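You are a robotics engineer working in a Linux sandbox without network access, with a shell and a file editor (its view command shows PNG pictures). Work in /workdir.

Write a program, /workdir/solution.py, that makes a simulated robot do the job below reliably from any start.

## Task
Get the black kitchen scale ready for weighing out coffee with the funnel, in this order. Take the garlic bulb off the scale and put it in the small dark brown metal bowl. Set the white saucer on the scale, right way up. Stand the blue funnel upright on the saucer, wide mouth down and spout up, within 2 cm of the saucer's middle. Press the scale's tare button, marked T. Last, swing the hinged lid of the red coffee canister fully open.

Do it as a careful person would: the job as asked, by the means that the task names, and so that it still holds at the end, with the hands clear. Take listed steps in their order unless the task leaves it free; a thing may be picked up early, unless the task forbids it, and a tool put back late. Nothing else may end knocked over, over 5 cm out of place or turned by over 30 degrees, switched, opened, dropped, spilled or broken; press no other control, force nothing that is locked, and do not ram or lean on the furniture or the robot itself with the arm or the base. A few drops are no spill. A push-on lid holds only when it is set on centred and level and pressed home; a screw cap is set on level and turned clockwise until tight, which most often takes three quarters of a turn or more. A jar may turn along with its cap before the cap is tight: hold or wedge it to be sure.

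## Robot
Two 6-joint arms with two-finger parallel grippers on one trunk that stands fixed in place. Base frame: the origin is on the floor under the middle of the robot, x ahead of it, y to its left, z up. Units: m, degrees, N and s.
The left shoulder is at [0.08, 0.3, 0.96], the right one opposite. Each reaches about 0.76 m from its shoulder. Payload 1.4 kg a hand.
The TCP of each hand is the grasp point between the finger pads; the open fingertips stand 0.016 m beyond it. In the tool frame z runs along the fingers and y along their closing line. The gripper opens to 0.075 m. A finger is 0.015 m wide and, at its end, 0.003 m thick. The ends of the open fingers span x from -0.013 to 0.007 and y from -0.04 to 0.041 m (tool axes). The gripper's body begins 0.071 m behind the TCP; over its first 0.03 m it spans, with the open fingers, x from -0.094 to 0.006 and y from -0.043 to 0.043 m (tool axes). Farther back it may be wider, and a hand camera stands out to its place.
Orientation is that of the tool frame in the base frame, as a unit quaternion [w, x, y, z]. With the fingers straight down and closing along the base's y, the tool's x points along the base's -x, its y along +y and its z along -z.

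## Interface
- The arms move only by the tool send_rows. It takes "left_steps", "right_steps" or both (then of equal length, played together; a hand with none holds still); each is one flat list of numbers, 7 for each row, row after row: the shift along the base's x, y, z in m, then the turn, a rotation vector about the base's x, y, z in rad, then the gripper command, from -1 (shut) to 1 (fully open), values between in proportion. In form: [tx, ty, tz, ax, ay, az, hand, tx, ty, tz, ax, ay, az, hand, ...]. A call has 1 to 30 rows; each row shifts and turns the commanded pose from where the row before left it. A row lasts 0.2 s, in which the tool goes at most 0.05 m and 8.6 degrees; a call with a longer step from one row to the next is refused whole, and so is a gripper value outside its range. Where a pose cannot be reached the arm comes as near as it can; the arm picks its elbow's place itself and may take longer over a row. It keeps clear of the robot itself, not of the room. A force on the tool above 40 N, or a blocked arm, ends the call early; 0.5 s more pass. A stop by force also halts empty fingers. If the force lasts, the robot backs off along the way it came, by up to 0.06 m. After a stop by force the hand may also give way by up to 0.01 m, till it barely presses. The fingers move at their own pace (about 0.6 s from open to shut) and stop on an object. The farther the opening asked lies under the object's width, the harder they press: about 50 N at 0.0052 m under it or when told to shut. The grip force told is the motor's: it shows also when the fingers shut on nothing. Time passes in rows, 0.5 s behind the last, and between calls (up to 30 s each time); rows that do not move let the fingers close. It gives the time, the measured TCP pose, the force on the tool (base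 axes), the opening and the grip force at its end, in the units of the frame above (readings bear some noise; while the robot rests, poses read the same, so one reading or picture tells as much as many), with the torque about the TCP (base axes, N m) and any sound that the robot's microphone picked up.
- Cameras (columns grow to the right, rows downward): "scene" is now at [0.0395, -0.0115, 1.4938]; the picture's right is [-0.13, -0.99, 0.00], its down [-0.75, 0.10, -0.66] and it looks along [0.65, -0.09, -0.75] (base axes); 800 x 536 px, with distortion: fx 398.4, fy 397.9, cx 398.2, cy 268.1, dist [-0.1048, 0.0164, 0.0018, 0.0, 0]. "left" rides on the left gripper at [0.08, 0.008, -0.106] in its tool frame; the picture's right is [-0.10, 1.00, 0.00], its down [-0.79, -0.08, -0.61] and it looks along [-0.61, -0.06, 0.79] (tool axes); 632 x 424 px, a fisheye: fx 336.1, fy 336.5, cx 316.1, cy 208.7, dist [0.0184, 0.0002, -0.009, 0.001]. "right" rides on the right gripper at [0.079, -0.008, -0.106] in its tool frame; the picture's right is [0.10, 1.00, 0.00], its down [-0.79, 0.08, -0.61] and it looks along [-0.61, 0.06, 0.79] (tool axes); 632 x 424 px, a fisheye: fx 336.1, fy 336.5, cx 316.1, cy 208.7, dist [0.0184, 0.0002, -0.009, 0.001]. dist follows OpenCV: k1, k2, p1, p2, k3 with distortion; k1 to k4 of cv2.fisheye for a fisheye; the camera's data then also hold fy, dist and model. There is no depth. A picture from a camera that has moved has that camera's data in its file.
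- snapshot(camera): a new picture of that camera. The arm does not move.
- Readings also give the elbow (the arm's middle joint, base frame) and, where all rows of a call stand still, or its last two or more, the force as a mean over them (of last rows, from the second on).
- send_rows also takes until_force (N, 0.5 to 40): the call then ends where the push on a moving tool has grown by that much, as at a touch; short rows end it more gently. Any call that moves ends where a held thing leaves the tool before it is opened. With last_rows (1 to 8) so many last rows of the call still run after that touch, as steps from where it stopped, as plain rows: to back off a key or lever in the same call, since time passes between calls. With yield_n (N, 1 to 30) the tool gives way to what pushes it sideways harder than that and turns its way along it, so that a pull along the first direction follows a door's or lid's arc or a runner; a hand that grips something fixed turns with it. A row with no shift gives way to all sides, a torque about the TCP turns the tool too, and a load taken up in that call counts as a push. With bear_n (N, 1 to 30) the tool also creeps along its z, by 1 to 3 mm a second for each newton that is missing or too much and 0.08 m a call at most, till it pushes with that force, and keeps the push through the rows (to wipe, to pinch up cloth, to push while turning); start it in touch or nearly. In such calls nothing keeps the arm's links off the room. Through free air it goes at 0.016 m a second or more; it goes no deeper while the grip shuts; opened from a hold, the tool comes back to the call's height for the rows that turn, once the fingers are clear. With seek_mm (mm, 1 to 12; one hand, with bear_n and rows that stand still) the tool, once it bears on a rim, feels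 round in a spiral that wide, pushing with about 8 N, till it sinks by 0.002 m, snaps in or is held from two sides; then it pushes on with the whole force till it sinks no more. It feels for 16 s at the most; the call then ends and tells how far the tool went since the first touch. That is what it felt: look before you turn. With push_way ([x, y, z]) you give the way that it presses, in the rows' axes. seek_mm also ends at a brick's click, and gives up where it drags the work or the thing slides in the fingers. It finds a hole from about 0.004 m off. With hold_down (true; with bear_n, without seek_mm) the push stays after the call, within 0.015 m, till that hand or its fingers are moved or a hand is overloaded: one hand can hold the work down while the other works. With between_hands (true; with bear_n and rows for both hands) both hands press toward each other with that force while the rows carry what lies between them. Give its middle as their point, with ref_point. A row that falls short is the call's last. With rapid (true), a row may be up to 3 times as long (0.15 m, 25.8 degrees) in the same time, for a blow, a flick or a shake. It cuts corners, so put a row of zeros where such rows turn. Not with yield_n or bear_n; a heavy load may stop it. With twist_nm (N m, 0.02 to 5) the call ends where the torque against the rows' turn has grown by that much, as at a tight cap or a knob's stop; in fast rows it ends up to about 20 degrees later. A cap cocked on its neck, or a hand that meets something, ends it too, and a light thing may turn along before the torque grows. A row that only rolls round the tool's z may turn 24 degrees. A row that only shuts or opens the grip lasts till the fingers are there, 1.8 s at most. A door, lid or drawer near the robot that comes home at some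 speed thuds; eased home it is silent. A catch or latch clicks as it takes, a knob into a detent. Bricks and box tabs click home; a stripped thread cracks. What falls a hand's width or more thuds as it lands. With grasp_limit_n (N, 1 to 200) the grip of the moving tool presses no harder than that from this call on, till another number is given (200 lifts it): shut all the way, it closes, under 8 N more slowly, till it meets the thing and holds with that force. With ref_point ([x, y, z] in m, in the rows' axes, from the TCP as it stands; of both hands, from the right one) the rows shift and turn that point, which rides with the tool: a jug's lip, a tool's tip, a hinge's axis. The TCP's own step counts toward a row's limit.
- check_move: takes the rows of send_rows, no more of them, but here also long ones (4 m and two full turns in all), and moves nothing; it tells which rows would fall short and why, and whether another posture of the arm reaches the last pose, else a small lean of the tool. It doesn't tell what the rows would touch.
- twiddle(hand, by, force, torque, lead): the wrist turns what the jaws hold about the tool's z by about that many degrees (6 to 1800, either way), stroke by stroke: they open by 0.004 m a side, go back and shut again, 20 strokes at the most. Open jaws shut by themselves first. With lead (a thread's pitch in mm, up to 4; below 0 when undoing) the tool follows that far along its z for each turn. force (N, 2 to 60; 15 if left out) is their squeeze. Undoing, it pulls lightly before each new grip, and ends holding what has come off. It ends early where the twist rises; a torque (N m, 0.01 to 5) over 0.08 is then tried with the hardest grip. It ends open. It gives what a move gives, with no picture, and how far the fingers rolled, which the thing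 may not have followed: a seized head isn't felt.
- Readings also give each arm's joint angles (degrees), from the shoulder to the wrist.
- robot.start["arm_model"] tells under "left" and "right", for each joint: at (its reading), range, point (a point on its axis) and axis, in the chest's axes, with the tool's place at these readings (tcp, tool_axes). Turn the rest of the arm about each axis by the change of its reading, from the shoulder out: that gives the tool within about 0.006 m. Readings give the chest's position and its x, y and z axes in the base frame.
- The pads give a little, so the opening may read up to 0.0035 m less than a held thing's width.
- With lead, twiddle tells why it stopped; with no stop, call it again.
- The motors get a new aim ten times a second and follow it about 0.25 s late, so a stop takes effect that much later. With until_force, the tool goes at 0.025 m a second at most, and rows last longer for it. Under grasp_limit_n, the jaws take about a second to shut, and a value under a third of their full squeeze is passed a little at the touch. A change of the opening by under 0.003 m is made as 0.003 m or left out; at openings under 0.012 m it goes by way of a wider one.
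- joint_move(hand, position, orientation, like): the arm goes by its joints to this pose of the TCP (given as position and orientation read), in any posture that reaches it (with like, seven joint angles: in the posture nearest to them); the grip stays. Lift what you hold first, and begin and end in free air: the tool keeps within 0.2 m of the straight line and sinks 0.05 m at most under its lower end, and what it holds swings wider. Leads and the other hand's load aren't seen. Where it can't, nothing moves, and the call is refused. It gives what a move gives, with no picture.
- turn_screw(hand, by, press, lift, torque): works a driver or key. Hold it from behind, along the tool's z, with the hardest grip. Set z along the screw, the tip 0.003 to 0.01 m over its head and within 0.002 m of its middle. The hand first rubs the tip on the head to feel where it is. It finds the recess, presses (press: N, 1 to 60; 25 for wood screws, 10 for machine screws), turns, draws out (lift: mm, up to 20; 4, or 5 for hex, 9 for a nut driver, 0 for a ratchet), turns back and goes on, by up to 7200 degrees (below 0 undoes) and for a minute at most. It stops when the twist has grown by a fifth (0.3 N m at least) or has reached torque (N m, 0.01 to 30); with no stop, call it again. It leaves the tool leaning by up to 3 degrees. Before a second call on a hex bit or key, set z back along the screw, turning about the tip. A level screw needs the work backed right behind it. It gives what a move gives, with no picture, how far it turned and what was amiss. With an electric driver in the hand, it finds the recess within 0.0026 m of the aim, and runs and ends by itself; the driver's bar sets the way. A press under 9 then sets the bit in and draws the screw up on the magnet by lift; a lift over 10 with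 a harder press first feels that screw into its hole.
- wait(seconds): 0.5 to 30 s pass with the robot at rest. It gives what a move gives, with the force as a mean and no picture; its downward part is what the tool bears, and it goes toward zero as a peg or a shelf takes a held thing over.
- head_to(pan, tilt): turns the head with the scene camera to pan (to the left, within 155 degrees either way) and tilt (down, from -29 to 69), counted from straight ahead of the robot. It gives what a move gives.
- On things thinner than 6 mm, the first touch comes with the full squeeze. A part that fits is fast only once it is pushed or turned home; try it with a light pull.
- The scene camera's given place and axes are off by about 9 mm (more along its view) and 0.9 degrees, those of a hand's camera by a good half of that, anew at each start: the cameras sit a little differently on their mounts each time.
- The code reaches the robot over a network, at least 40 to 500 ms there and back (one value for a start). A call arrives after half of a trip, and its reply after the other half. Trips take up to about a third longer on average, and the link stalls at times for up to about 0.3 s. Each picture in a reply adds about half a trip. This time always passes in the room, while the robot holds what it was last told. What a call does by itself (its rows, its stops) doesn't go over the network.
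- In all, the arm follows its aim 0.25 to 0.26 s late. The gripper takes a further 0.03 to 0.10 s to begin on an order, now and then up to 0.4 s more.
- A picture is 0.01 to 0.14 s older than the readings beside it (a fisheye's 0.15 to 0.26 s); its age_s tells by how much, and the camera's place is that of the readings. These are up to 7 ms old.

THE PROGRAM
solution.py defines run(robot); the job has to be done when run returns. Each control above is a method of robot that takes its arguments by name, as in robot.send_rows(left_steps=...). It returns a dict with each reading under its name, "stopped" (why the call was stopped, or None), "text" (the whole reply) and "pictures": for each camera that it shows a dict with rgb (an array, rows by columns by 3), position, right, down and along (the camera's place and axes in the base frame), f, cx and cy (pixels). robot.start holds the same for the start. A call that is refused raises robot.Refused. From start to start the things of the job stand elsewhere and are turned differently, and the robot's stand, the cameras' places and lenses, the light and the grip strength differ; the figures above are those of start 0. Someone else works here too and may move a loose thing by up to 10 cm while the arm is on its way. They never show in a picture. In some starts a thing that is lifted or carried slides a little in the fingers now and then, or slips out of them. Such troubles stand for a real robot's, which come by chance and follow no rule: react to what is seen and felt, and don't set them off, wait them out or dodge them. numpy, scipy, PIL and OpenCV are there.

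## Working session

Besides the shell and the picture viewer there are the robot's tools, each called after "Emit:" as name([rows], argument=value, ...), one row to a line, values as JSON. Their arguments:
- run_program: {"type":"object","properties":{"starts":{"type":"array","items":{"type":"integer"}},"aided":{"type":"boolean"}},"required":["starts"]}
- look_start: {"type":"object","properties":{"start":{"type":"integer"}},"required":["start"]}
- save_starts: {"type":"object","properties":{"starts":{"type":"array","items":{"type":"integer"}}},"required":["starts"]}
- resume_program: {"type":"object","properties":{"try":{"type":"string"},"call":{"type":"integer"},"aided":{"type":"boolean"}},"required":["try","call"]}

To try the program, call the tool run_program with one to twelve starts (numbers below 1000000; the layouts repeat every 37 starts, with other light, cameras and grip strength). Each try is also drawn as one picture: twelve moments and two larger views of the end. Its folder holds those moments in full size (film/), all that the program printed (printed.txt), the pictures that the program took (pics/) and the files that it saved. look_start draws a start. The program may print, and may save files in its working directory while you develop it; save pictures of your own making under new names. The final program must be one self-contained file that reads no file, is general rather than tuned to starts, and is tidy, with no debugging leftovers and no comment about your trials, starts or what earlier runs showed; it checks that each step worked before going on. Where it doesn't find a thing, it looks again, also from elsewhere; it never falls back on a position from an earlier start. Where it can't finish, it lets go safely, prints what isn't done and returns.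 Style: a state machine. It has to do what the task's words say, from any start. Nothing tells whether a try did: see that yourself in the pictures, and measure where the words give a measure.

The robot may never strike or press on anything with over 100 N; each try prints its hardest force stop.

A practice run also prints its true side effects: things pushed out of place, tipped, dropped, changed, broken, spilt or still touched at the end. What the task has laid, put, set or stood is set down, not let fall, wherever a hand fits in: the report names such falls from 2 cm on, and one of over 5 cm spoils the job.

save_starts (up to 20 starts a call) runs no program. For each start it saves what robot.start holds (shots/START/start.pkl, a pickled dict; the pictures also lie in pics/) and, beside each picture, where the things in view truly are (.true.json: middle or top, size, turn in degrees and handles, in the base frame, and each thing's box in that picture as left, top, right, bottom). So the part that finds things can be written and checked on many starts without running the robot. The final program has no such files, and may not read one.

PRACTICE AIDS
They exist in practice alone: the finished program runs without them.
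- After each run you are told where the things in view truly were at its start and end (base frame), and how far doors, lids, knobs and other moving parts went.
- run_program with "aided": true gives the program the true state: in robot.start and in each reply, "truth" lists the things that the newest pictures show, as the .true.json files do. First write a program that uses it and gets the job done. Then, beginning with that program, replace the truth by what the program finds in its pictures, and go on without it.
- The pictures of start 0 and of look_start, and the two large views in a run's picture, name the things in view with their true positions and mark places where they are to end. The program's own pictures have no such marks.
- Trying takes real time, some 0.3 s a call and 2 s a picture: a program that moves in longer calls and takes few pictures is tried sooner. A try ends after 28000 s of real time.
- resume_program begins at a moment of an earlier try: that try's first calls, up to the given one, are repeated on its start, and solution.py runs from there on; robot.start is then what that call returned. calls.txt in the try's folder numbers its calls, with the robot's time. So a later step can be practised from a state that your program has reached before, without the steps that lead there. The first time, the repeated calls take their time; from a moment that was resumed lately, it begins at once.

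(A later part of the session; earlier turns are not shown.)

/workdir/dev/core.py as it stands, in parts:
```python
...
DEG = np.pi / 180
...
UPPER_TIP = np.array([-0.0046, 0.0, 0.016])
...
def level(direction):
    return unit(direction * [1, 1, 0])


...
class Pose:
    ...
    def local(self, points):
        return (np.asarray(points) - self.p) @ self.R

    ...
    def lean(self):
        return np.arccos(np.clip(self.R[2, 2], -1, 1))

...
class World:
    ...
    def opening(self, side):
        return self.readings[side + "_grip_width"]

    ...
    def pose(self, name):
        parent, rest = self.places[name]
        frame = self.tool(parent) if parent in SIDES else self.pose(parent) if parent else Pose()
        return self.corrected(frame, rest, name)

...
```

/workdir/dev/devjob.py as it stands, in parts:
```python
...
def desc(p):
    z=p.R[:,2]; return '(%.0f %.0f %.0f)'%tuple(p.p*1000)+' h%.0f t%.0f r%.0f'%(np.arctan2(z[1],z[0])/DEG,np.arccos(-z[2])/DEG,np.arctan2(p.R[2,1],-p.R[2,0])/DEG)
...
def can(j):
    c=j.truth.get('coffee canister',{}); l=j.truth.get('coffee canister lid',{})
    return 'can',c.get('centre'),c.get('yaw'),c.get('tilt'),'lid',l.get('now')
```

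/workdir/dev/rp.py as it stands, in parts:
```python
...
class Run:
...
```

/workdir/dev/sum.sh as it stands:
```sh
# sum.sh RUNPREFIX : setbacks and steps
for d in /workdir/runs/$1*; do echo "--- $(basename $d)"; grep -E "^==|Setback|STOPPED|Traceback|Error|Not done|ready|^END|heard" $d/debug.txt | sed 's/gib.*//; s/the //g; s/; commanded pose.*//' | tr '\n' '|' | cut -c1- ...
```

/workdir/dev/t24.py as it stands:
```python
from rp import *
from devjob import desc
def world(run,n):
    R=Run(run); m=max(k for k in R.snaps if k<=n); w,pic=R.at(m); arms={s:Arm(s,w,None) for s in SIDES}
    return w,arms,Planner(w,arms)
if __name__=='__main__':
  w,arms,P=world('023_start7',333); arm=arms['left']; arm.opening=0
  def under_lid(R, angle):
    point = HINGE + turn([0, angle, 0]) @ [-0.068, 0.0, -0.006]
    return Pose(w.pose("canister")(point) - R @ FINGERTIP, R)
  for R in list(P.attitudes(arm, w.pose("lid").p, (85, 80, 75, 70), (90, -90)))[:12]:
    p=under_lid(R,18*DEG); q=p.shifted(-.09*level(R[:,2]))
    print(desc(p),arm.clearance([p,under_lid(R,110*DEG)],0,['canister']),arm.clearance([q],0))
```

Emit:
run_program(starts=[28,4,30,31,32,33,35,36], aided=true)

```text
start 28: the program ran to its end; ended at 441 s after 325 calls; force stops 0; side effects: none; picture: runs/028_start28/film.png
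truly, at the start (base frame, m): garlic middle [0.663, -0.084, 0.936], turned -150.0 degrees; copper bowl middle [0.447, -0.246, 0.93], turned -91.0 degrees; saucer middle [0.476, 0.131, 0.911], turned 102.0 degrees; kitchen scale pan top [0.598, -0.05, 0.918], turned -90.0 degrees; funnel middle [0.578, -0.231, 0.962], turned -90.0 degrees; kitchen scale tare button middle [0.494, -0.105, 0.919], slid to -0.0 (shut 0.0, open 0.002); coffee canister lid middle [0.658, 0.15, 0.989], turned to -0.0 degrees (shut 0.0, open 105.0); front right gas knob middle [0.56, 0.5, 0.919], turned to 0.0 degrees (shut 0.0, open 180.0); kitchen scale middle [0.58, -0.05, 0.909], turned -90.0 degrees; back right gas knob middle [0.56, 0.563, 0.919], turned to 0.0 degrees (shut 0.0, open 180.0); utensil unit top drawer middle [0.644, -0.265, 0.719], slid to 0.0 (shut 0.0, open 0.43); coffee canister middle [0.66, 0.15, 0.942], turned -90.0 degrees; matches box middle [0.68, -0.39, 0.915], turned -90.0 degrees; back middle gas knob middle [0.56, 0.625, 0.919], turned to 0.0 degrees (shut 0.0, open 180.0)
truly, at the end (base frame, m): garlic middle [0.44, -0.249, 0.924], turned -168.0 degrees; copper bowl middle [0.447, -0.247, 0.93], turned -91.0 degrees; saucer middle [0.599, -0.052, 0.929], turned 86.0 degrees; funnel middle [0.6, -0.063, 1.0], turned -74.0 degrees; kitchen scale tare button middle [0.494, -0.105, 0.919], slid to -0.0 (shut 0.0, open 0.002); coffee canister lid middle [0.716, 0.146, 1.03], turned to 105.0 degrees (shut 0.0, open 105.0); silicone pot grip middle [0.35, -0.592, 1.051], turned -90.0 degrees; oven function knob middle [0.391, -0.628, 1.18], turned to 0.0 degrees (shut 0.0, open 120.0); silicone pot grip middle [0.35, -0.676, 1.051], turned -90.0 degrees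; front right gas knob middle [0.56, 0.5, 0.919], turned to 0.0 degrees (shut 0.0, open 180.0); back right gas knob middle [0.56, 0.563, 0.919], turned to 0.0 degrees (shut 0.0, open 180.0)
truly, parts that move: kitchen scale tare button slides from 0 (shut) to 2 (open) mm: -0 at the start, -0 to 2 on the way, -0 at the end; coffee canister lid turns from 0 (shut) to 105 (open) degrees: -0 at the start, -0 to 105 on the way, 105 at the end; front right gas knob turns from 0 (shut) to 180 (open) degrees: 0 at the start, 0 to 0 on the way, 0 at the end; back right gas knob turns from 0 (shut) to 180 (open) degrees: 0 at the start, 0 to 0 on the way, 0 at the end; utensil unit top drawer slides from 0 (shut) to 430 (open) mm: 0 at the start, 0 to 0 on the way, 0 at the end; back middle gas knob turns from 0 (shut) to 180 (open) degrees: 0 at the start, 0 to 0 on the way, 0 at the end; oven function knob turns from 0 (shut) to 120 (open) degrees: 0 at the start, 0 to 0 on the way, 0 at the end; kettle whistle turns from 0 (shut) to 70 (open) degrees: -0 at the start, -0 to -0 on the way, -0 at the end

start 4: the program ran to its end; ended at 527 s after 380 calls; force stops 0; side effects: none; picture: runs/028_start4/film.png
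truly, at the start (base frame, m): garlic middle [0.559, 0.024, 0.936], turned -76.0 degrees; copper bowl middle [0.501, -0.187, 0.93], turned 1.0 degrees; saucer middle [0.526, 0.243, 0.911], turned 99.0 degrees; kitchen scale pan top [0.598, 0.05, 0.918], turned -90.0 degrees; funnel middle [0.623, -0.161, 0.962], turned -90.0 degrees; kitchen scale tare button middle [0.494, -0.005, 0.919], slid to -0.0 (shut 0.0, open 0.002); coffee canister lid middle [0.658, 0.25, 0.989], turned to -0.0 degrees (shut 0.0, open 105.0); silicone pot grip middle [0.35, -0.492, 1.051], turned -90.0 degrees; silicone pot grip middle [0.35, -0.575, 1.051], turned -90.0 degrees; coffee canister middle [0.66, 0.25, 0.942], turned -90.0 degrees; kitchen scale middle [0.58, 0.05, 0.909], turned -90.0 degrees; matches box middle [0.68, -0.29, 0.915], turned -90.0 degrees; oven function knob middle [0.391, -0.527, 1.18], turned to 0.0 degrees (shut 0.0, open 120.0); printed tea towel middle [0.35, -0.682, 0.968], its own corners [[0.34, -0.624, 0.824], [0.345, -0.733, 0.823], [0.353, -0.736, 0.862], [0.359, -0.625, 0.859]], 6% lying open; front right gas knob middle [0.56, 0.6, 0.919], turned to 0.0 degrees (shut 0.0, open 180.0); utensil unit top drawer middle [0.644, -0.165, 0.719], slid to 0.0 (shut 0.0, open 0.43)
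truly, at the end (base frame, m): garlic middle [0.499, -0.193, 0.924], turned -95.0 degrees; copper bowl middle [0.5, -0.187, 0.93], turned 5.0 degrees; saucer middle [0.598, 0.046, 0.929], turned 87.0 degrees; kitchen scale pan top [0.598, 0.05, 0.918], turned -90.0 degrees; funnel middle [0.595, 0.035, 1.0], turned -104.0 degrees; kitchen scale tare button middle [0.494, -0.005, 0.919], slid to -0.0 (shut 0.0, open 0.002); coffee canister lid middle [0.717, 0.249, 1.03], turned to 105.0 degrees (shut 0.0, open 105.0); silicone pot grip middle [0.35, -0.492, 1.051], turned -90.0 degrees; silicone pot grip middle [0.35, -0.575, 1.051], turned -90.0 degrees; oven function knob middle [0.391, -0.527, 1.18], turned to 0.0 degrees (shut 0.0, open 120.0); printed tea towel middle [0.35, -0.682, 0.968], its own corners [[0.34, -0.624, 0.824], [0.345, -0.733, 0.823], [0.353, -0.736, 0.862], [0.359, -0.625, 0.859]], 6% lying open; strainer middle [0.6, -0.373, 1.291], turned -90.0 degrees; kitchen scale middle [0.58, 0.05, 0.909], turned -90.0 degrees
truly, parts that move: kitchen scale tare button slides from 0 (shut) to 2 (open) mm: -0 at the start, -0 to 1.4 on the way, -0 at the end; coffee canister lid turns from 0 (shut) to 105 (open) degrees: -0 at the start, -0 to 105 on the way, 105 at the end; oven function knob turns from 0 (shut) to 120 (open) degrees: 0 at the start, 0 to 0 on the way, 0 at the end; front right gas knob turns from 0 (shut) to 180 (open) degrees: 0 at the start, 0 to 0 on the way, 0 at the end; utensil unit top drawer slides from 0 (shut) to 430 (open) mm: 0 at the start, 0 to 0 on the way, 0 at the end; oven door turns from 0 (shut) to 88 (open) degrees: -0 at the start, -0 to -0 on the way, -0 at the end; utensil unit second drawer slides from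 0 (shut) to 430 (open) mm: 0 at the start, 0 to 0 on the way, 0 at the end; back right gas knob turns from 0 (shut) to 180 (open) degrees: 0 at the start, 0 to 0 on the way, 0 at the end

start 30: the program ran to its end; ended at 495 s after 370 calls; force stops 1, the hardest at 40 N; side effects: none; picture: runs/028_start30/film.png
truly, at the start (base frame, m): garlic middle [0.552, -0.022, 0.936], turned 140.0 degrees; copper bowl middle [0.479, -0.175, 0.93], turned 142.0 degrees; saucer middle [0.48, 0.193, 0.911], turned -87.0 degrees; kitchen scale pan top [0.598, 0.0, 0.918], turned -90.0 degrees; funnel middle [0.622, -0.219, 0.962], turned -90.0 degrees; kitchen scale tare button middle [0.494, -0.055, 0.919], slid to -0.0 (shut 0.0, open 0.002); coffee canister lid middle [0.658, 0.2, 0.989], turned to -0.0 degrees (shut 0.0, open 105.0); silicone pot grip middle [0.35, -0.542, 1.051], turned -90.0 degrees; front right gas knob middle [0.56, 0.55, 0.919], turned to 0.0 degrees (shut 0.0, open 180.0); silicone pot grip middle [0.35, -0.626, 1.051], turned -90.0 degrees; coffee canister middle [0.66, 0.2, 0.942], turned -90.0 degrees; matches box middle [0.68, -0.34, 0.915], turned -90.0 degrees; utensil unit top drawer middle [0.644, -0.215, 0.719], slid to 0.0 (shut 0.0, open 0.43); back right gas knob middle [0.56, 0.613, 0.919], turned to 0.0 degrees (shut 0.0, open 180.0); kitchen scale middle [0.58, 0.0, 0.909], turned -90.0 degrees; printed tea towel middle [0.35, -0.732, 0.968], its own corners [[0.34, -0.674, 0.824], [0.345, -0.783, 0.823], [0.353, -0.786, 0.862], [0.359, -0.675, 0.859]], 6% lying open
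truly, at the end (base frame, m): garlic middle [0.476, -0.174, 0.924], turned 131.0 degrees; copper bowl middle [0.479, -0.176, 0.93], turned 143.0 degrees; saucer middle [0.598, -0.003, 0.929], turned -102.0 degrees; kitchen scale pan top [0.598, 0.0, 0.918], turned -90.0 degrees; funnel middle [0.603, -0.011, 1.001], turned -71.0 degrees; kitchen scale tare button middle [0.494, -0.055, 0.919], slid to -0.0 (shut 0.0, open 0.002); coffee canister lid middle [0.714, 0.192, 1.03], turned to 105.0 degrees (shut 0.0, open 105.0); silicone pot grip middle [0.35, -0.542, 1.051], turned -90.0 degrees; oven function knob middle [0.391, -0.577, 1.18], turned to 0.0 degrees (shut 0.0, open 120.0); silicone pot grip middle [0.35, -0.626, 1.051], turned -90.0 degrees; front right gas knob middle [0.56, 0.55, 0.919], turned to 0.0 degrees (shut 0.0, open 180.0); strainer middle [0.6, -0.423, 1.291], turned -90.0 degrees; coffee canister middle [0.659, 0.197, 0.942], turned -95.0 degrees
truly, parts that move: kitchen scale tare button slides from 0 (shut) to 2 (open) mm: -0 at the start, -0 to 2 on the way, -0 at the end; coffee canister lid turns from 0 (shut) to 105 (open) degrees: -0 at the start, -0 to 105 on the way, 105 at the end; front right gas knob turns from 0 (shut) to 180 (open) degrees: 0 at the start, 0 to 0 on the way, 0 at the end; utensil unit top drawer slides from 0 (shut) to 430 (open) mm: 0 at the start, 0 to 0 on the way, 0 at the end; back right gas knob turns from 0 (shut) to 180 (open) degrees: 0 at the start, 0 to 0 on the way, 0 at the end; oven function knob turns from 0 (shut) to 120 (open) degrees: 0 at the start, 0 to 0 on the way, 0 at the end; utensil unit second drawer slides from 0 (shut) to 430 (open) mm: 0 at the start, 0 to 0 on the way, 0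 at the end; kettle whistle turns from 0 (shut) to 70 (open) degrees: -0 at the start, -0 to -0 on the way, -0 at the end

start 31: the program ran to its end; ended at 835 s after 601 calls; force stops 0; side effects: coffee caddy tipped; coffee caddy was pushed out of place; coffee caddy was dropped, not set down; picture: runs/028_start31/film.png
truly, at the start (base frame, m): garlic middle [0.64, -0.088, 0.936], turned 77.0 degrees; copper bowl middle [0.468, -0.268, 0.93], turned -70.0 degrees; saucer middle [0.496, 0.136, 0.911], turned 177.0 degrees; kitchen scale pan top [0.598, -0.05, 0.918], turned -90.0 degrees; funnel middle [0.634, -0.219, 0.962], turned -90.0 degrees; kitchen scale tare button middle [0.494, -0.105, 0.919], slid to -0.0 (shut 0.0, open 0.002); coffee canister lid middle [0.658, 0.15, 0.989], turned to -0.0 degrees (shut 0.0, open 105.0); front right gas knob middle [0.56, 0.5, 0.919], turned to 0.0 degrees (shut 0.0, open 180.0); silicone pot grip middle [0.35, -0.592, 1.051], turned -90.0 degrees; back right gas knob middle [0.56, 0.563, 0.919], turned to 0.0 degrees (shut 0.0, open 180.0); kitchen scale middle [0.58, -0.05, 0.909], turned -90.0 degrees; utensil unit top drawer middle [0.644, -0.265, 0.719], slid to 0.0 (shut 0.0, open 0.43); matches box middle [0.68, -0.39, 0.915], turned -90.0 degrees; coffee canister middle [0.66, 0.15, 0.942], turned -90.0 degrees; back middle gas knob middle [0.56, 0.625, 0.919], turned to 0.0 degrees (shut 0.0, open 180.0); silicone pot grip middle [0.35, -0.676, 1.051], turned -90.0 degrees
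truly, at the end (base frame, m): garlic middle [0.463, -0.268, 0.924], turned 78.0 degrees; copper bowl middle [0.468, -0.268, 0.93], turned -69.0 degrees; saucer middle [0.6, -0.05, 0.929], turned 165.0 degrees; funnel middle [0.601, -0.059, 1.001], turned -76.0 degrees; kitchen scale tare button middle [0.494, -0.105, 0.919], slid to -0.0 (shut 0.0, open 0.002); silicone pot grip middle [0.35, -0.592, 1.051], turned -90.0 degrees; oven function knob middle [0.391, -0.628, 1.18], turned to 0.0 degrees (shut 0.0, open 120.0); silicone pot grip middle [0.35, -0.676, 1.051], turned -90.0 degrees; front right gas knob middle [0.56, 0.5, 0.919], turned to 0.0 degrees (shut 0.0, open 180.0); back right gas knob middle [0.56, 0.563, 0.919], turned to 0.0 degrees (shut 0.0, open 180.0)
truly, parts that move: kitchen scale tare button slides from 0 (shut) to 2 (open) mm: -0 at the start, -0 to 2 on the way, -0 at the end; coffee canister lid turns from 0 (shut) to 105 (open) degrees: -0 at the start, -0 to 28.7 on the way, 2.6 at the end; front right gas knob turns from 0 (shut) to 180 (open) degrees: 0 at the start, 0 to 0 on the way, 0 at the end; back right gas knob turns from 0 (shut) to 180 (open) degrees: 0 at the start, 0 to 0 on the way, 0 at the end; utensil unit top drawer slides from 0 (shut) to 430 (open) mm: 0 at the start, 0 to 0 on the way, 0 at the end; back middle gas knob turns from 0 (shut) to 180 (open) degrees: 0 at the start, 0 to 0 on the way, 0 at the end; oven function knob turns from 0 (shut) to 120 (open) degrees: 0 at the start, 0 to 0 on the way, 0 at the end; utensil unit second drawer slides from 0 (shut) to 430 (open) mm: 0 at the start, 0 to 0 on the way, 0 at the end

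start 32: the program ran to its end; ended at 592 s after 381 calls; force stops 1, the hardest at 40 N; side effects: none; picture: runs/028_start32/film.png
truly, at the start (base frame, m): garlic middle [0.624, -0.051, 0.936], turned 13.0 degrees; copper bowl middle [0.509, -0.189, 0.93], turned -70.0 degrees; saucer middle [0.469, 0.222, 0.911], turned -29.0 degrees; kitchen scale pan top [0.598, 0.0, 0.918], turned -90.0 degrees; funnel middle [0.584, -0.334, 0.962], turned -90.0 degrees; kitchen scale tare button middle [0.494, -0.055, 0.919], slid to -0.0 (shut 0.0, open 0.002); coffee canister lid middle [0.658, 0.2, 0.989], turned to -0.0 degrees (shut 0.0, open 105.0); silicone pot grip middle [0.35, -0.542, 1.051], turned -90.0 degrees; front right gas knob middle [0.56, 0.55, 0.919], turned to 0.0 degrees (shut 0.0, open 180.0); coffee canister middle [0.66, 0.2, 0.942], turned -90.0 degrees; matches box middle [0.68, -0.34, 0.915], turned -90.0 degrees; utensil unit top drawer middle [0.644, -0.215, 0.719], slid to 0.0 (shut 0.0, open 0.43); back right gas knob middle [0.56, 0.613, 0.919], turned to 0.0 degrees (shut 0.0, open 180.0); kitchen scale middle [0.58, 0.0, 0.909], turned -90.0 degrees; printed tea towel middle [0.35, -0.732, 0.968], its own corners [[0.34, -0.674, 0.824], [0.345, -0.783, 0.823], [0.353, -0.786, 0.862], [0.359, -0.675, 0.859]], 6% lying open
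truly, at the end (base frame, m): garlic middle [0.511, -0.188, 0.923], turned -9.0 degrees; copper bowl middle [0.509, -0.189, 0.93], turned -70.0 degrees; saucer middle [0.599, -0.009, 0.929], turned -45.0 degrees; funnel middle [0.605, -0.02, 1.0], turned -60.0 degrees; kitchen scale tare button middle [0.494, -0.055, 0.919], slid to -0.0 (shut 0.0, open 0.002); coffee canister lid middle [0.717, 0.201, 1.03], turned to 105.0 degrees (shut 0.0, open 105.0); silicone pot grip middle [0.35, -0.542, 1.051], turned -90.0 degrees; oven function knob middle [0.391, -0.577, 1.18], turned to 0.0 degrees (shut 0.0, open 120.0); silicone pot grip middle [0.35, -0.626, 1.051], turned -90.0 degrees; front right gas knob middle [0.56, 0.55, 0.919], turned to 0.0 degrees (shut 0.0, open 180.0); strainer middle [0.6, -0.423, 1.291], turned -90.0 degrees; coffee canister middle [0.663, 0.201, 0.942], turned -90.0 degrees; printed tea towel middle [0.35, -0.732, 0.968], its own corners [[0.34, -0.674, 0.824], [0.345, -0.783, 0.823], [0.353, -0.786, 0.862], [0.359, -0.675, 0.859]], 6% lying open
truly, parts that move: kitchen scale tare button slides from 0 (shut) to 2 (open) mm: -0 at the start, -0 to 2 on the way, -0 at the end; coffee canister lid turns from 0 (shut) to 105 (open) degrees: -0 at the start, -0 to 105 on the way, 105 at the end; front right gas knob turns from 0 (shut) to 180 (open) degrees: 0 at the start, 0 to 0 on the way, 0 at the end; utensil unit top drawer slides from 0 (shut) to 430 (open) mm: 0 at the start, 0 to 0 on the way, 0 at the end; back right gas knob turns from 0 (shut) to 180 (open) degrees: 0 at the start, 0 to 0 on the way, 0 at the end; oven function knob turns from 0 (shut) to 120 (open) degrees: 0 at the start, 0 to 0 on the way, 0 at the end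; kettle whistle turns from 0 (shut) to 70 (open) degrees: -0 at the start, -0 to -0 on the way, -0 at the end

start 33: the program ran to its end; ended at 530 s after 326 calls; force stops 0; side effects: none; picture: runs/028_start33/film.png
truly, at the start (base frame, m): garlic middle [0.626, -0.036, 0.936], turned 106.0 degrees; copper bowl middle [0.484, -0.216, 0.93], turned -171.0 degrees; saucer middle [0.484, 0.25, 0.911], turned -90.0 degrees; kitchen scale pan top [0.598, 0.0, 0.918], turned -90.0 degrees; funnel middle [0.658, -0.207, 0.962], turned -90.0 degrees; kitchen scale tare button middle [0.494, -0.055, 0.919], slid to -0.0 (shut 0.0, open 0.002); coffee canister lid middle [0.658, 0.2, 0.989], turned to -0.0 degrees (shut 0.0, open 105.0); silicone pot grip middle [0.35, -0.542, 1.051], turned -90.0 degrees; front right gas knob middle [0.56, 0.55, 0.919], turned to 0.0 degrees (shut 0.0, open 180.0); coffee canister middle [0.66, 0.2, 0.942], turned -90.0 degrees; silicone pot grip middle [0.35, -0.626, 1.051], turned -90.0 degrees; matches box middle [0.68, -0.34, 0.915], turned -90.0 degrees; utensil unit top drawer middle [0.644, -0.215, 0.719], slid to 0.0 (shut 0.0, open 0.43); kitchen scale middle [0.58, 0.0, 0.909], turned -90.0 degrees; back right gas knob middle [0.56, 0.613, 0.919], turned to 0.0 degrees (shut 0.0, open 180.0); oven function knob middle [0.391, -0.577, 1.18], turned to 0.0 degrees (shut 0.0, open 120.0)
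truly, at the end (base frame, m): garlic middle [0.484, -0.21, 0.924], turned 101.0 degrees; copper bowl middle [0.484, -0.216, 0.93], turned -172.0 degrees; saucer middle [0.599, -0.001, 0.929], turned -113.0 degrees; funnel middle [0.602, -0.011, 1.001], turned -72.0 degrees; kitchen scale tare button middle [0.494, -0.055, 0.919], slid to -0.0 (shut 0.0, open 0.002); coffee canister lid middle [0.717, 0.2, 1.03], turned to 105.0 degrees (shut 0.0, open 105.0); silicone pot grip middle [0.35, -0.542, 1.051], turned -90.0 degrees; oven function knob middle [0.391, -0.577, 1.18], turned to 0.0 degrees (shut 0.0, open 120.0); silicone pot grip middle [0.35, -0.626, 1.051], turned -90.0 degrees; front right gas knob middle [0.56, 0.55, 0.919], turned to 0.0 degrees (shut 0.0, open 180.0)
truly, parts that move: kitchen scale tare button slides from 0 (shut) to 2 (open) mm: -0 at the start, -0 to 2 on the way, -0 at the end; coffee canister lid turns from 0 (shut) to 105 (open) degrees: -0 at the start, -0 to 105 on the way, 105 at the end; front right gas knob turns from 0 (shut) to 180 (open) degrees: 0 at the start, 0 to 0 on the way, 0 at the end; utensil unit top drawer slides from 0 (shut) to 430 (open) mm: 0 at the start, 0 to 0 on the way, 0 at the end; back right gas knob turns from 0 (shut) to 180 (open) degrees: 0 at the start, 0 to 0 on the way, 0 at the end; oven function knob turns from 0 (shut) to 120 (open) degrees: 0 at the start, 0 to 0 on the way, 0 at the end; utensil unit second drawer slides from 0 (shut) to 430 (open) mm: 0 at the start, 0 to 0 on the way, 0 at the end; back middle gas knob turns from 0 (shut) to 180 (open) degrees: 0 at the start, 0 to 0 on the way, 0 at the end

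start 35: the program ran to its end; ended at 438 s after 324 calls; force stops 0; side effects: none; picture: runs/028_start35/film.png
truly, at the start (base frame, m): garlic middle [0.535, 0.025, 0.936], turned 75.0 degrees; copper bowl middle [0.499, -0.178, 0.93], turned 78.0 degrees; saucer middle [0.534, 0.232, 0.911], turned 177.0 degrees; kitchen scale pan top [0.598, 0.05, 0.918], turned -90.0 degrees; funnel middle [0.643, -0.175, 0.962], turned -90.0 degrees; kitchen scale tare button middle [0.494, -0.005, 0.919], slid to -0.0 (shut 0.0, open 0.002); coffee canister lid middle [0.658, 0.25, 0.989], turned to -0.0 degrees (shut 0.0, open 105.0); silicone pot grip middle [0.35, -0.492, 1.051], turned -90.0 degrees; coffee canister middle [0.66, 0.25, 0.942], turned -90.0 degrees; kitchen scale middle [0.58, 0.05, 0.909], turned -90.0 degrees; matches box middle [0.68, -0.29, 0.915], turned -90.0 degrees; printed tea towel middle [0.35, -0.682, 0.968], its own corners [[0.34, -0.624, 0.824], [0.345, -0.733, 0.823], [0.353, -0.736, 0.862], [0.359, -0.625, 0.859]], 6% lying open; front right gas knob middle [0.56, 0.6, 0.919], turned to 0.0 degrees (shut 0.0, open 180.0); utensil unit top drawer middle [0.644, -0.165, 0.719], slid to 0.0 (shut 0.0, open 0.43); oven door middle [0.408, -0.697, 0.888], turned to -0.0 degrees (shut 0.0, open 88.0); back right gas knob middle [0.56, 0.663, 0.919], turned to 0.0 degrees (shut 0.0, open 180.0)
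truly, at the end (base frame, m): garlic middle [0.497, -0.168, 0.924], turned 93.0 degrees; copper bowl middle [0.499, -0.178, 0.93], turned 78.0 degrees; saucer middle [0.6, 0.047, 0.929], turned 159.0 degrees; kitchen scale pan top [0.598, 0.05, 0.918], turned -90.0 degrees; funnel middle [0.602, 0.036, 1.0], turned -70.0 degrees; kitchen scale tare button middle [0.494, -0.005, 0.919], slid to -0.0 (shut 0.0, open 0.002); coffee canister lid middle [0.716, 0.249, 1.03], turned to 105.0 degrees (shut 0.0, open 105.0); silicone pot grip middle [0.35, -0.492, 1.051], turned -90.0 degrees; silicone pot grip middle [0.35, -0.575, 1.051], turned -90.0 degrees; oven function knob middle [0.391, -0.527, 1.18], turned to 0.0 degrees (shut 0.0, open 120.0); printed tea towel middle [0.35, -0.682, 0.968], its own corners [[0.34, -0.624, 0.824], [0.345, -0.733, 0.823], [0.353, -0.736, 0.862], [0.359, -0.625, 0.859]], 6% lying open; strainer middle [0.6, -0.373, 1.291], turned -90.0 degrees; coffee canister middle [0.662, 0.249, 0.942], turned -90.0 degrees; kitchen scale middle [0.58, 0.05, 0.909], turned -90.0 degrees
truly, parts that move: kitchen scale tare button slides from 0 (shut) to 2 (open) mm: -0 at the start, -0 to 2 on the way, -0 at the end; coffee canister lid turns from 0 (shut) to 105 (open) degrees: -0 at the start, -0 to 105 on the way, 105 at the end; front right gas knob turns from 0 (shut) to 180 (open) degrees: 0 at the start, 0 to 0 on the way, 0 at the end; utensil unit top drawer slides from 0 (shut) to 430 (open) mm: 0 at the start, 0 to 0 on the way, 0 at the end; oven door turns from 0 (shut) to 88 (open) degrees: -0 at the start, -0 to -0 on the way, -0 at the end; back right gas knob turns from 0 (shut) to 180 (open) degrees: 0 at the start, 0 to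 0 on the way, 0 at the end; oven function knob turns from 0 (shut) to 120 (open) degrees: 0 at the start, 0 to 0 on the way, 0 at the end; kettle whistle turns from 0 (shut) to 70 (open) degrees: -0 at the start, -0 to -0 on the way, -0 at the end

start 36: the program ran to its end; ended at 463 s after 348 calls; force stops 0; side effects: none; picture: runs/028_start36/film.png
truly, at the start (base frame, m): garlic middle [0.535, 0.004, 0.936], turned -7.0 degrees; copper bowl middle [0.46, -0.263, 0.93], turned 77.0 degrees; saucer middle [0.516, 0.268, 0.911], turned -23.0 degrees; kitchen scale pan top [0.598, 0.05, 0.918], turned -90.0 degrees; funnel middle [0.63, -0.156, 0.962], turned -90.0 degrees; kitchen scale tare button middle [0.494, -0.005, 0.919], slid to -0.0 (shut 0.0, open 0.002); coffee canister lid middle [0.658, 0.25, 0.989], turned to -0.0 degrees (shut 0.0, open 105.0); silicone pot grip middle [0.35, -0.492, 1.051], turned -90.0 degrees; coffee canister middle [0.66, 0.25, 0.942], turned -90.0 degrees; kitchen scale middle [0.58, 0.05, 0.909], turned -90.0 degrees; matches box middle [0.68, -0.29, 0.915], turned -90.0 degrees; printed tea towel middle [0.35, -0.682, 0.968], its own corners [[0.34, -0.624, 0.824], [0.345, -0.733, 0.823], [0.353, -0.736, 0.862], [0.359, -0.625, 0.859]], 6% lying open; front right gas knob middle [0.56, 0.6, 0.919], turned to 0.0 degrees (shut 0.0, open 180.0); utensil unit top drawer middle [0.644, -0.165, 0.719], slid to 0.0 (shut 0.0, open 0.43); oven door middle [0.408, -0.697, 0.888], turned to -0.0 degrees (shut 0.0, open 88.0); back right gas knob middle [0.56, 0.663, 0.919], turned to 0.0 degrees (shut 0.0, open 180.0)
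truly, at the end (base frame, m): garlic middle [0.463, -0.268, 0.924], turned -41.0 degrees; copper bowl middle [0.459, -0.264, 0.93], turned 76.0 degrees; saucer middle [0.601, 0.047, 0.929], turned -42.0 degrees; kitchen scale pan top [0.598, 0.05, 0.918], turned -90.0 degrees; funnel middle [0.604, 0.037, 1.0], turned -72.0 degrees; kitchen scale tare button middle [0.494, -0.005, 0.919], slid to -0.0 (shut 0.0, open 0.002); coffee canister lid middle [0.716, 0.248, 1.03], turned to 105.0 degrees (shut 0.0, open 105.0); silicone pot grip middle [0.35, -0.492, 1.051], turned -90.0 degrees; silicone pot grip middle [0.35, -0.575, 1.051], turned -90.0 degrees; oven function knob middle [0.391, -0.527, 1.18], turned to 0.0 degrees (shut 0.0, open 120.0); printed tea towel middle [0.35, -0.682, 0.968], its own corners [[0.34, -0.624, 0.824], [0.345, -0.733, 0.823], [0.353, -0.736, 0.862], [0.359, -0.625, 0.859]], 6% lying open; strainer middle [0.6, -0.373, 1.291], turned -90.0 degrees; coffee canister middle [0.662, 0.249, 0.942], turned -91.0 degrees
truly, parts that move: kitchen scale tare button slides from 0 (shut) to 2 (open) mm: -0 at the start, -0 to 2 on the way, -0 at the end; coffee canister lid turns from 0 (shut) to 105 (open) degrees: -0 at the start, -0 to 105 on the way, 105 at the end; front right gas knob turns from 0 (shut) to 180 (open) degrees: 0 at the start, 0 to 0 on the way, 0 at the end; utensil unit top drawer slides from 0 (shut) to 430 (open) mm: 0 at the start, 0 to 0 on the way, 0 at the end; oven door turns from 0 (shut) to 88 (open) degrees: -0 at the start, -0 to -0 on the way, -0 at the end; back right gas knob turns from 0 (shut) to 180 (open) degrees: 0 at the start, 0 to 0 on the way, 0 at the end; oven function knob turns from 0 (shut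) to 120 (open) degrees: 0 at the start, 0 to 0 on the way, 0 at the end; kettle whistle turns from 0 (shut) to 70 (open) degrees: -0 at the start, -0 to -0 on the way, -0 at the end
```

```bash
cd /workdir && sh dev/sum.sh 028 700; grep -n "^==" runs/028_start31/debug.txt
```

```text
--- 028_start28
== garlic in bowl |== saucer on scale |== funnel on saucer |== scale tared | #148 heard click|== lid's catch undone |== lid's catch undone |== canister back in its place |== lid fully open |The scale is ready and canister is open.|END 325 440.7|

--- 028_start30
== garlic in bowl |== saucer on scale | #73 STOPPED stopped in row 4 (left hand): force on tool passed its limit at 40 N (readings are from after stop)|Setback: left arm was stopped: stopped in row 4 (left hand): force on tool passed its limit at 40 N (readings are from after stop)|== saucer on scale |== funnel on saucer |== scale tared | #195 heard click|== lid's catch undone |== lid's catch undone |== canister back in its place |== lid fully open |The scale is ready and canister is open.|END 370 494.4|

--- 028_start31
== garlic in bowl | #32 STOPPED stopped in row 2 (right hand): held thing left tool|Setback: right arm was stopped: stopped in row 2 (right hand): held thing left tool|== garlic in bowl |== saucer on scale |== funnel on saucer |== scale tared | #181 heard click|== lid's catch undone |== lid's catch undone |== canister back in its place |== canister back in its place | #360 heard thud|Setback: not found: canister.|Setback: not found: canister.|Setback: not found: canister.|Setback: not found: canister.|Setback: not found: canister.|Setback: not found: canister.|Setback: not found: canister.|Setback: not found: canister.|Setback: not found: canister.|Setback: not found: canister.|Setback: not 

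--- 028_start32
== garlic in bowl |== saucer on scale |== funnel on saucer |Setback: funnel cannot be set down.| #141 STOPPED stopped in row 6 (right hand): force on tool passed its limit at 40 N (readings are from after stop)|Setback: right arm was stopped: stopped in row 6 (right hand): force on tool passed its limit at 40 N (readings are from after stop)|Setback: funnel cannot be set down.|== scale tared | #201 heard click|== lid's catch undone |== lid's catch undone |== canister back in its place |== lid fully open |The scale is ready and canister is open.|END 381 591.3|

--- 028_start33
== garlic in bowl |== saucer on scale |== funnel on saucer |== scale tared | #150 heard click| #153 heard click|== lid's catch undone |== lid's catch undone |== canister back in its place |== lid fully open |The scale is ready and canister is open.|END 326 529.6|

--- 028_start35
== garlic in bowl | #41 STOPPED stopped in row 4 (right hand): held thing left tool|Setback: right arm was stopped: stopped in row 4 (right hand): held thing left tool|== saucer on scale |== funnel on saucer |== scale tared | #155 heard click|== lid's catch undone |== lid's catch undone |== canister back in its place |== lid fully open |The scale is ready and canister is open.|END 324 438.4|

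--- 028_start36
== garlic in bowl |== saucer on scale |== funnel on saucer |== scale tared | #166 heard click|== lid's catch undone |== lid's catch undone |== canister back in its place |== lid fully open |The scale is ready and canister is open.|END 348 462.9|

--- 028_start4
== garlic in bowl |== saucer on scale | #82 STOPPED stopped in row 8 (left hand): held thing left tool|Setback: left arm was stopped: stopped in row 8 (left hand): held thing left tool|== saucer on scale |== funnel on saucer |== scale tared | #193 heard click| #195 heard click|== lid's catch undone |== lid's catch undone |== canister back in its place |== lid fully open |The scale is ready and canister is open.|END 380 527.0|

10:== the garlic in the bowl gib False zero False
42:== the garlic in the bowl gib False zero False
78:== the saucer on the scale gib True zero True
107:== the funnel on the saucer gib True zero False
140:== the scale tared gib True zero False
160:== the lid's catch undone gib True zero True
189:== the lid's catch undone gib True zero True
246:== the canister back in its place gib True zero True
273:== the canister back in its place gib True zero True
```

View /workdir/runs/028_start31/film.png

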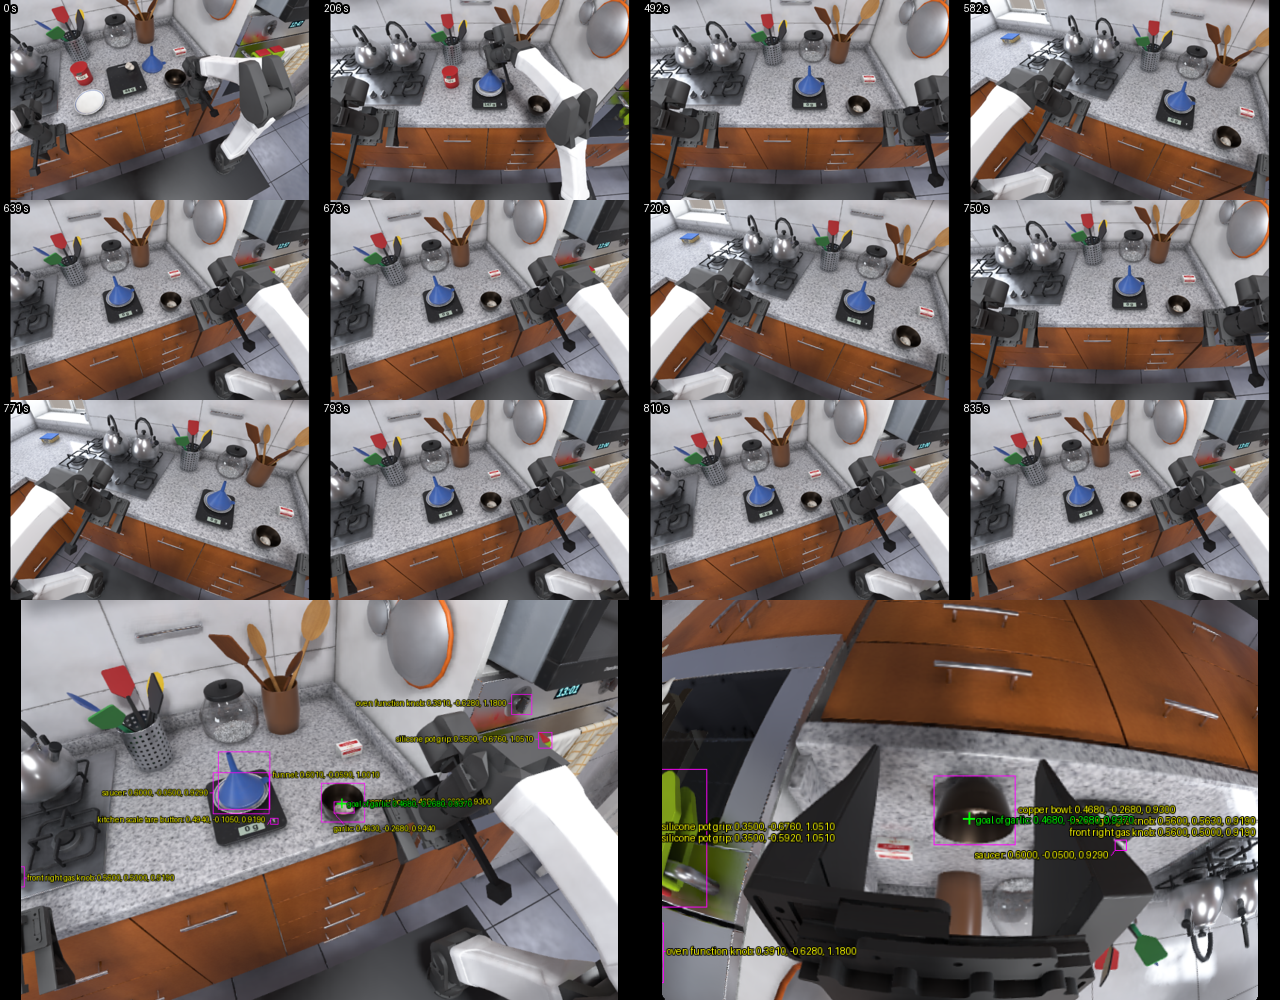

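```bash
cd /workdir && sed -n 236,312p runs/028_start31/debug.txt | sed 's/ sau+([^)]*)//; s/ fun+([^)]*)//; s/ bow+([^)]*)//; s/ sca+([^)]*)//' | cut -c1-150
```

```text
 #282 grip 0.0465 0.1 0.0739 34.3
 #283 t380 l -> (427 190 1089) h-50 t47 r-2  err [ 2. -4. -4.] 0.9deg lead [-2.  4.  4.] w46.5
 #285 look left  canX(-3 -5 -1)y-49/-48L3/3 lid+26/27 
 #286 grip 0.0465 0.1 0.075 0.0
 #287 t386 r -> (452 42 958) h62 t65 r-0  err [ 0.  3. -6.] 1.2deg lead [-0. -3.  6.] w75.0
 #289 look right  can+(-1 -2 -1)y-56/-51L3/3 lid+26/27 
 #290 t390 l -> (230 300 1050) h0 t22 r0 via1 err [ 6. -4.  5.] 0.8deg lead [-6.  4. -4.] w46.5
 #291 grip 0.075 0.1 0.075 0.1
 #292 t395 r -> (230 -300 1050) h0 t22 r0 via1 err [ 3.  1. -3.] 0.6deg lead [-2. -1.  3.] w75.0
 #295 look scene  can+(-0 -0 -1)y-54/-51 sca+L3/3 lid+27/27 
== the canister back in its place gib True zero True
 #296 look left  can+(-0 1 -1)y-54/-51 sca+L3/3 
 #297 t402 l -> (412 176 957) h-32 t63 r0 via1 err [ 4. -1.  7.] 1.0deg lead [-4.  1. -7.] w75.0
 #299 look left  can+(-1 1 -1)y-52/-51L3/3 lid+27/27 
 #300 t405 l -> (428 165 955) h-30 t63 r0  err [ -6.   1. -10.] 1.6deg lead [ 2. -0.  4.] w75.0
 #301 t406 l -> (428 165 955) h-30 t63 r0  err [ 1. -1.  0.] 0.4deg lead [1. 1. 3.] w75.0
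 #303 look left  can+(-1 1 -1)y-52/-51L3/3 lid+27/27 
 #304 t409 l -> (460 145 951) h-30 t63 r0  err [-2.  0.  2.] 0.4deg lead [2. 1. 1.] w75.0
 #305 t410 l -> (460 145 951) h-30 t63 r0  err [ 1. -1.  1.] 0.3deg lead [1. 2. 0.] w75.0
 #307 look left  can+(-2 1 -1)y-52/-51L3/3 lid+27/27 
 #308 t415 l -> (482 131 948) h-29 t63 r0  err [-1.  1. -0.] 0.4deg lead [2. 0. 1.] w75.0
 #309 grip 0.0742 6.8 0.075 0.0
 #310 grip 0.0739 33.7 0.075 0.0
 #312 look left  can+(-1 0 -1)y-50/-50L3/3 lid+27/27 
 #313 t424 l -> (647 149 957) h20 t63 r0 via1 err [ 2. -1.  7.] 0.9deg lead [-0.  2. -7.] w74.2
 #315 look left  canX(6 5 17)L1/3y-1/-1 lidX27/26 
 #315 look left  can+(-4 -1 2)L3/3y-0/-1 lid+27/26 
 #316 t427 l -> (655 152 966) h20 t67 r2  err [-1. -2. -3.] 1.0deg lead [ 1.  4. -4.] w74.2
 #317 t428 l -> (655 152 966) h20 t67 r2  err [ 1. -1. -3.] 0.1deg lead [-1.  4. -2.] w74.2
 #318 t429 l -> (655 152 966) h20 t67 r2  err [ 2. -0. -3.] 0.2deg lead [-2.  5.  1.] w74.2
 #319 t430 l -> (655 152 966) h20 t67 r2  err [ 2. -1. -2.] 0.3deg lead [-4.  5.  3.] w74.2
 #321 look left  can+(-3 2 -0)y-1/-1 lid+27/26 
 #322 grip 0.075 0.2 0.075 0.1
 #323 t436 l -> (586 125 970) h20 t67 r2  err [ 3. -1. -6.] 0.5deg lead [-3.  1.  6.] w75.0
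 #325 look left  can+(-1 0 -1)y-1/0L3/3 lid+27/26 
 #326 t444 l -> (230 300 1050) h0 t22 r0 via1 err [ 2. -3. -2.] 0.2deg lead [-2.  3.  2.] w75.0
 #329 look scene  can+(3 1 -1)y-6/-12 sca+L3/3 lid+27/25 
== the canister back in its place gib True zero True
 #330 look left  can+(2 0 -1)y-12/-12 sca+ lid+26/25 
 #331 t452 l -> (517 110 957) h10 t63 r-0 via1 err [-1.  1.  2.] 0.3deg lead [ 1. -1. -2.] w75.0
 #333 look left  can+(-1 1 -1)y-12/-12L3/3 lid+26/25 
 #334 t455 l -> (533 116 955) h10 t63 r-0  err [-1. -1.  0.] 0.4deg lead [ 2.  1. -1.] w75.0
 #336 look left  can+(-2 1 -1)y-13/-12L3/3 lid+26/25 
 #337 t458 l -> (568 127 950) h10 t63 r-0  err [ 0. -1.  2.] 0.4deg lead [ 1.  2. -3.] w75.0
 #338 t459 l -> (568 127 950) h10 t63 r-0  err [ 1. -1.  1.] 0.3deg lead [ 1.  3. -4.] w75.0
 #340 look left  can+(-3 1 -1)y-13/-12L3/3 lid+26/25 
 #341 t462 l -> (569 128 950) h10 t63 r-0  err [ 1. -1.  2.] 0.4deg lead [-1.  4. -6.] w75.0
 #342 t463 l -> (569 128 950) h10 t63 r-0  err [ 1. -1.  1.] 0.3deg lead [-2.  4. -7.] w75.0
 #343 t466 l -> (593 135 948) h10 t63 r-0  err [-4. -1. -2.] 0.6deg lead [ 2.  5. -4.] w75.0
 #344 grip 0.0739 6.3 0.075 0.0
 #345 grip 0.0736 34.5 0.075 0.2
 #347 look left  can+(-4 1 -1)y-15/-14L3/3 lid+26/25 
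 #348 t473 l -> (645 148 954) h23 t63 r0 via1 err [ 2. -1.  7.] 0.6deg lead [ -0.   6. -12.] w74.2
 #350 look left  canX(6 7 15)L1/2y-1/-1 
 #350 look left  can+(-3 1 1)L2/2y-1/-1 lidX26/25 
 #351 t477 l -> (655 151 964) h25 t64 r3  err [-1. -2. -3.] 0.7deg lead [ 1.  8. -9.] w74.2
 #352 t478 l -> (655 151 964) h25 t64 r3  err [ 1. -2. -3.] 0.3deg lead [ 0. 10. -6.] w74.2
 #353 t479 l -> (655 151 964) h25 t64 r3  err [ 1. -1. -2.] 0.3deg lead [-0. 11. -4.] w74.2
 #355 look left  can+(-4 3 -0)y-0/-1 lid+26/25 
 #356 grip 0.075 0.3 0.075 0.0
 #357 t484 l -> (588 120 970) h24 t63 r3  err [ 4. -1. -7.] 0.3deg lead [-4.  1.  7.] w75.0
 #359 look left  canX(56 29 0)y-0/2L3/3 lidX26/25 
 #360 heard thud
 #360 t490 l -> (230 300 1050) h0 t22 r0 via1 err [ 2. -1. -2.] 0.3deg lead [-2.  1.  2.] w75.0
 #363 look scene  canX sca+L3/3 lidX26/2 
 #363 search canister False 0.4s 
 #366 look scene  canX sca+L3/3 lidX26/3 
 #366 search canister False 0.4s 
 #369 look scene  canX sca+L3/3 lidX26/3 
 #369 search canister False 0.4s 
 #370 look left  canX sca+L3/3 lidX26/3 
 #370 search canister False 0.6s 
 #371 look right  canX sca+ 
 #371 search canister False 0.6s 
Setback: not found: canister.
 #375 look scene  canX sca+L3/3 lidX26 
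 #375 search canister False 0.4s 
```

```bash
cd /workdir/dev && cat rp.py mm.py; cat > t42.py <<'E'
import sys
from t24 import *
run=sys.argv[1]; R=Run(run)
for n in map(int,sys.argv[2:]):
    w,arms,P=world(run,n); r=R.log[n][2]; t=r.get('truth'); t=t['things'] if isinstance(t,dict) else t
    T={o['name']:o for o in t}; c=T.get('coffee canister')
    tool=arms['left'].tool; can=w.pose('canister')
    print(n,desc(tool),'est',(can.p*1000).round(),'L%.1f'%(can.lean()/DEG),'truth',c and (c['centre'],c['foot_top_z'],c['tilt']),'tip in can',(can.local(tool(UPPER_TIP))*1000).round(), 'depth %.1f'%(1000*np.dot(tool(UPPER_TIP)-can([0,0,.046]),level(tool.R[:,2]))), 'w',w.opening('left'))
E
python3 t42.py 028_start31 312 315 321 325 329 347 350 355 359; python3 mm.py 2 1 028_start31:321 028_start31:325 028_start31:355 028_start31:359
```

```text
import pickle,glob,sys,copy
from core import *
from viz import *
np.set_printoptions(precision=2,suppress=True,linewidth=170)
class Run:
    def __init__(s,run):
        s.dir=glob.glob('/workdir/runs/'+run+'*')[0]; s.log,s.snaps=pickle.load(open(s.dir+'/log.pkl','rb'))
    def pic(s,n):
        c,a,r=s.log[n]; return Picture(a['camera'],r['pictures'][a['camera']])
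    def at(s,n):
        w=World(s.log[0][2]); x,P,pl,r=s.snaps[n]; w.x,w.P,w.places,w.readings=x.copy(),P.copy(),dict(pl),r
        w.pictured_at={k:w.angles(k) for k in SIDES}
        return w,s.pic(n)
def detail(w,pic,name):
    for t in w.traces(pic,{name})[name]:
        off,found=pic.find_edges(t.part.cue,t.pixels,t.normals,5)
        print(' ',t.part.cue,len(off),'sig',t.sigma.mean().round(2),' '.join('%.1f'%o if f else '-' for o,f in zip(off[::2],found[::2])))
# mm.py COLS SCALE run:n[:raw] ...   overlays redrawn from the log
from rp import *
from PIL import Image, ImageDraw
cols,sc=int(sys.argv[1]),float(sys.argv[2]); ims=[]; runs={}
for a in sys.argv[3:]:
    r,n,*crop=a.split(':'); n=int(n)
    R=runs.get(r) or runs.setdefault(r,Run(r)); w,pic=R.at(n); overlay(w,pic,'/tmp/o.png'); im=Image.open('/tmp/o.png').convert('RGB')
    if crop: im=im.crop(tuple(int(x) for x in crop[0].split(','))).resize((1264,848))
    elif im.size==(1600,1072): im=im.crop((168,150,1432,998))
    im=im.resize((int(im.width*sc),int(im.height*sc)),Image.LANCZOS); ImageDraw.Draw(im).text((3,3),a,fill=(255,255,0)); ims.append(im)
w=max(i.width for i in ims);h=max(i.height for i in ims)
M=Image.new('RGB',(w*cols,h*((len(ims)+cols-1)//cols)))
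for k,i in enumerate(ims): M.paste(i,((k%cols)*w,(k//cols)*h))
M.save('/workdir/pics/m.png')
312 (481 132 948) h-30 t63 r-0 est [494. 125. 899.] L0.0 truth ([0.493, 0.12, 0.943], [0.9, 0.985], 0) tip in can [ 1.  0. 46.] depth 1.4 w 0.0739
315 (649 148 965) h20 t64 r0 est [653. 148. 901.] L3.0 truth ([0.655, 0.144, 0.944], [0.899, 0.99], 3) tip in can [ 9.  3. 61.] depth 10.4 w 0.0742
321 (656 151 963) h20 t67 r2 est [662. 154. 900.] L0.3 truth ([0.663, 0.147, 0.943], [0.9, 0.986], 0) tip in can [10.  3. 61.] depth 10.1 w 0.0742
325 (594 126 963) h21 t66 r3 est [614. 134. 899.] L0.2 truth ([0.609, 0.128, 0.943], [0.9, 0.985], 0) tip in can [-5. -3. 62.] depth -5.5 w 0.075
329 (232 296 1050) h0 t22 r1 est [610. 136. 899.] L0.1 truth ([0.601, 0.129, 0.942], [0.9, 0.985], 0) tip in can [-383.  122.  138.] depth -367.3 w 0.075
347 (589 134 946) h9 t62 r-0 est [606. 137. 899.] L0.0 truth ([0.603, 0.13, 0.943], [0.9, 0.985], 0) tip in can [-0. -0. 44.] depth -0.5 w 0.0736
350 (648 148 962) h23 t63 r1 est [654. 149. 901.] L1.8 truth ([0.651, 0.142, 0.944], [0.9, 0.988], 2) tip in can [ 9.  4. 58.] depth 9.6 w 0.0742
355 (656 150 961) h24 t63 r3 est [661. 153. 900.] L1.1 truth ([0.659, 0.144, 0.943], [0.9, 0.986], 1) tip in can [ 8.  3. 59.] depth 9.0 w 0.0742
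359 (593 119 962) h25 t63 r3 est [661. 153. 900.] L0.0 truth ([0.599, 0.118, 0.943], [0.9, 0.985], 0) tip in can [-53. -27.  58.] depth -59.7 w 0.075
```

View /workdir/dev/pics/m.png

```text
The path /workdir/dev/pics/m.png does not exist. Please provide a valid path.
```

```bash
cd /workdir/dev && python3 mm.py 2 0.55 028_start31:312 028_start31:321 028_start31:325 028_start31:359
```

```text
(no output)
```

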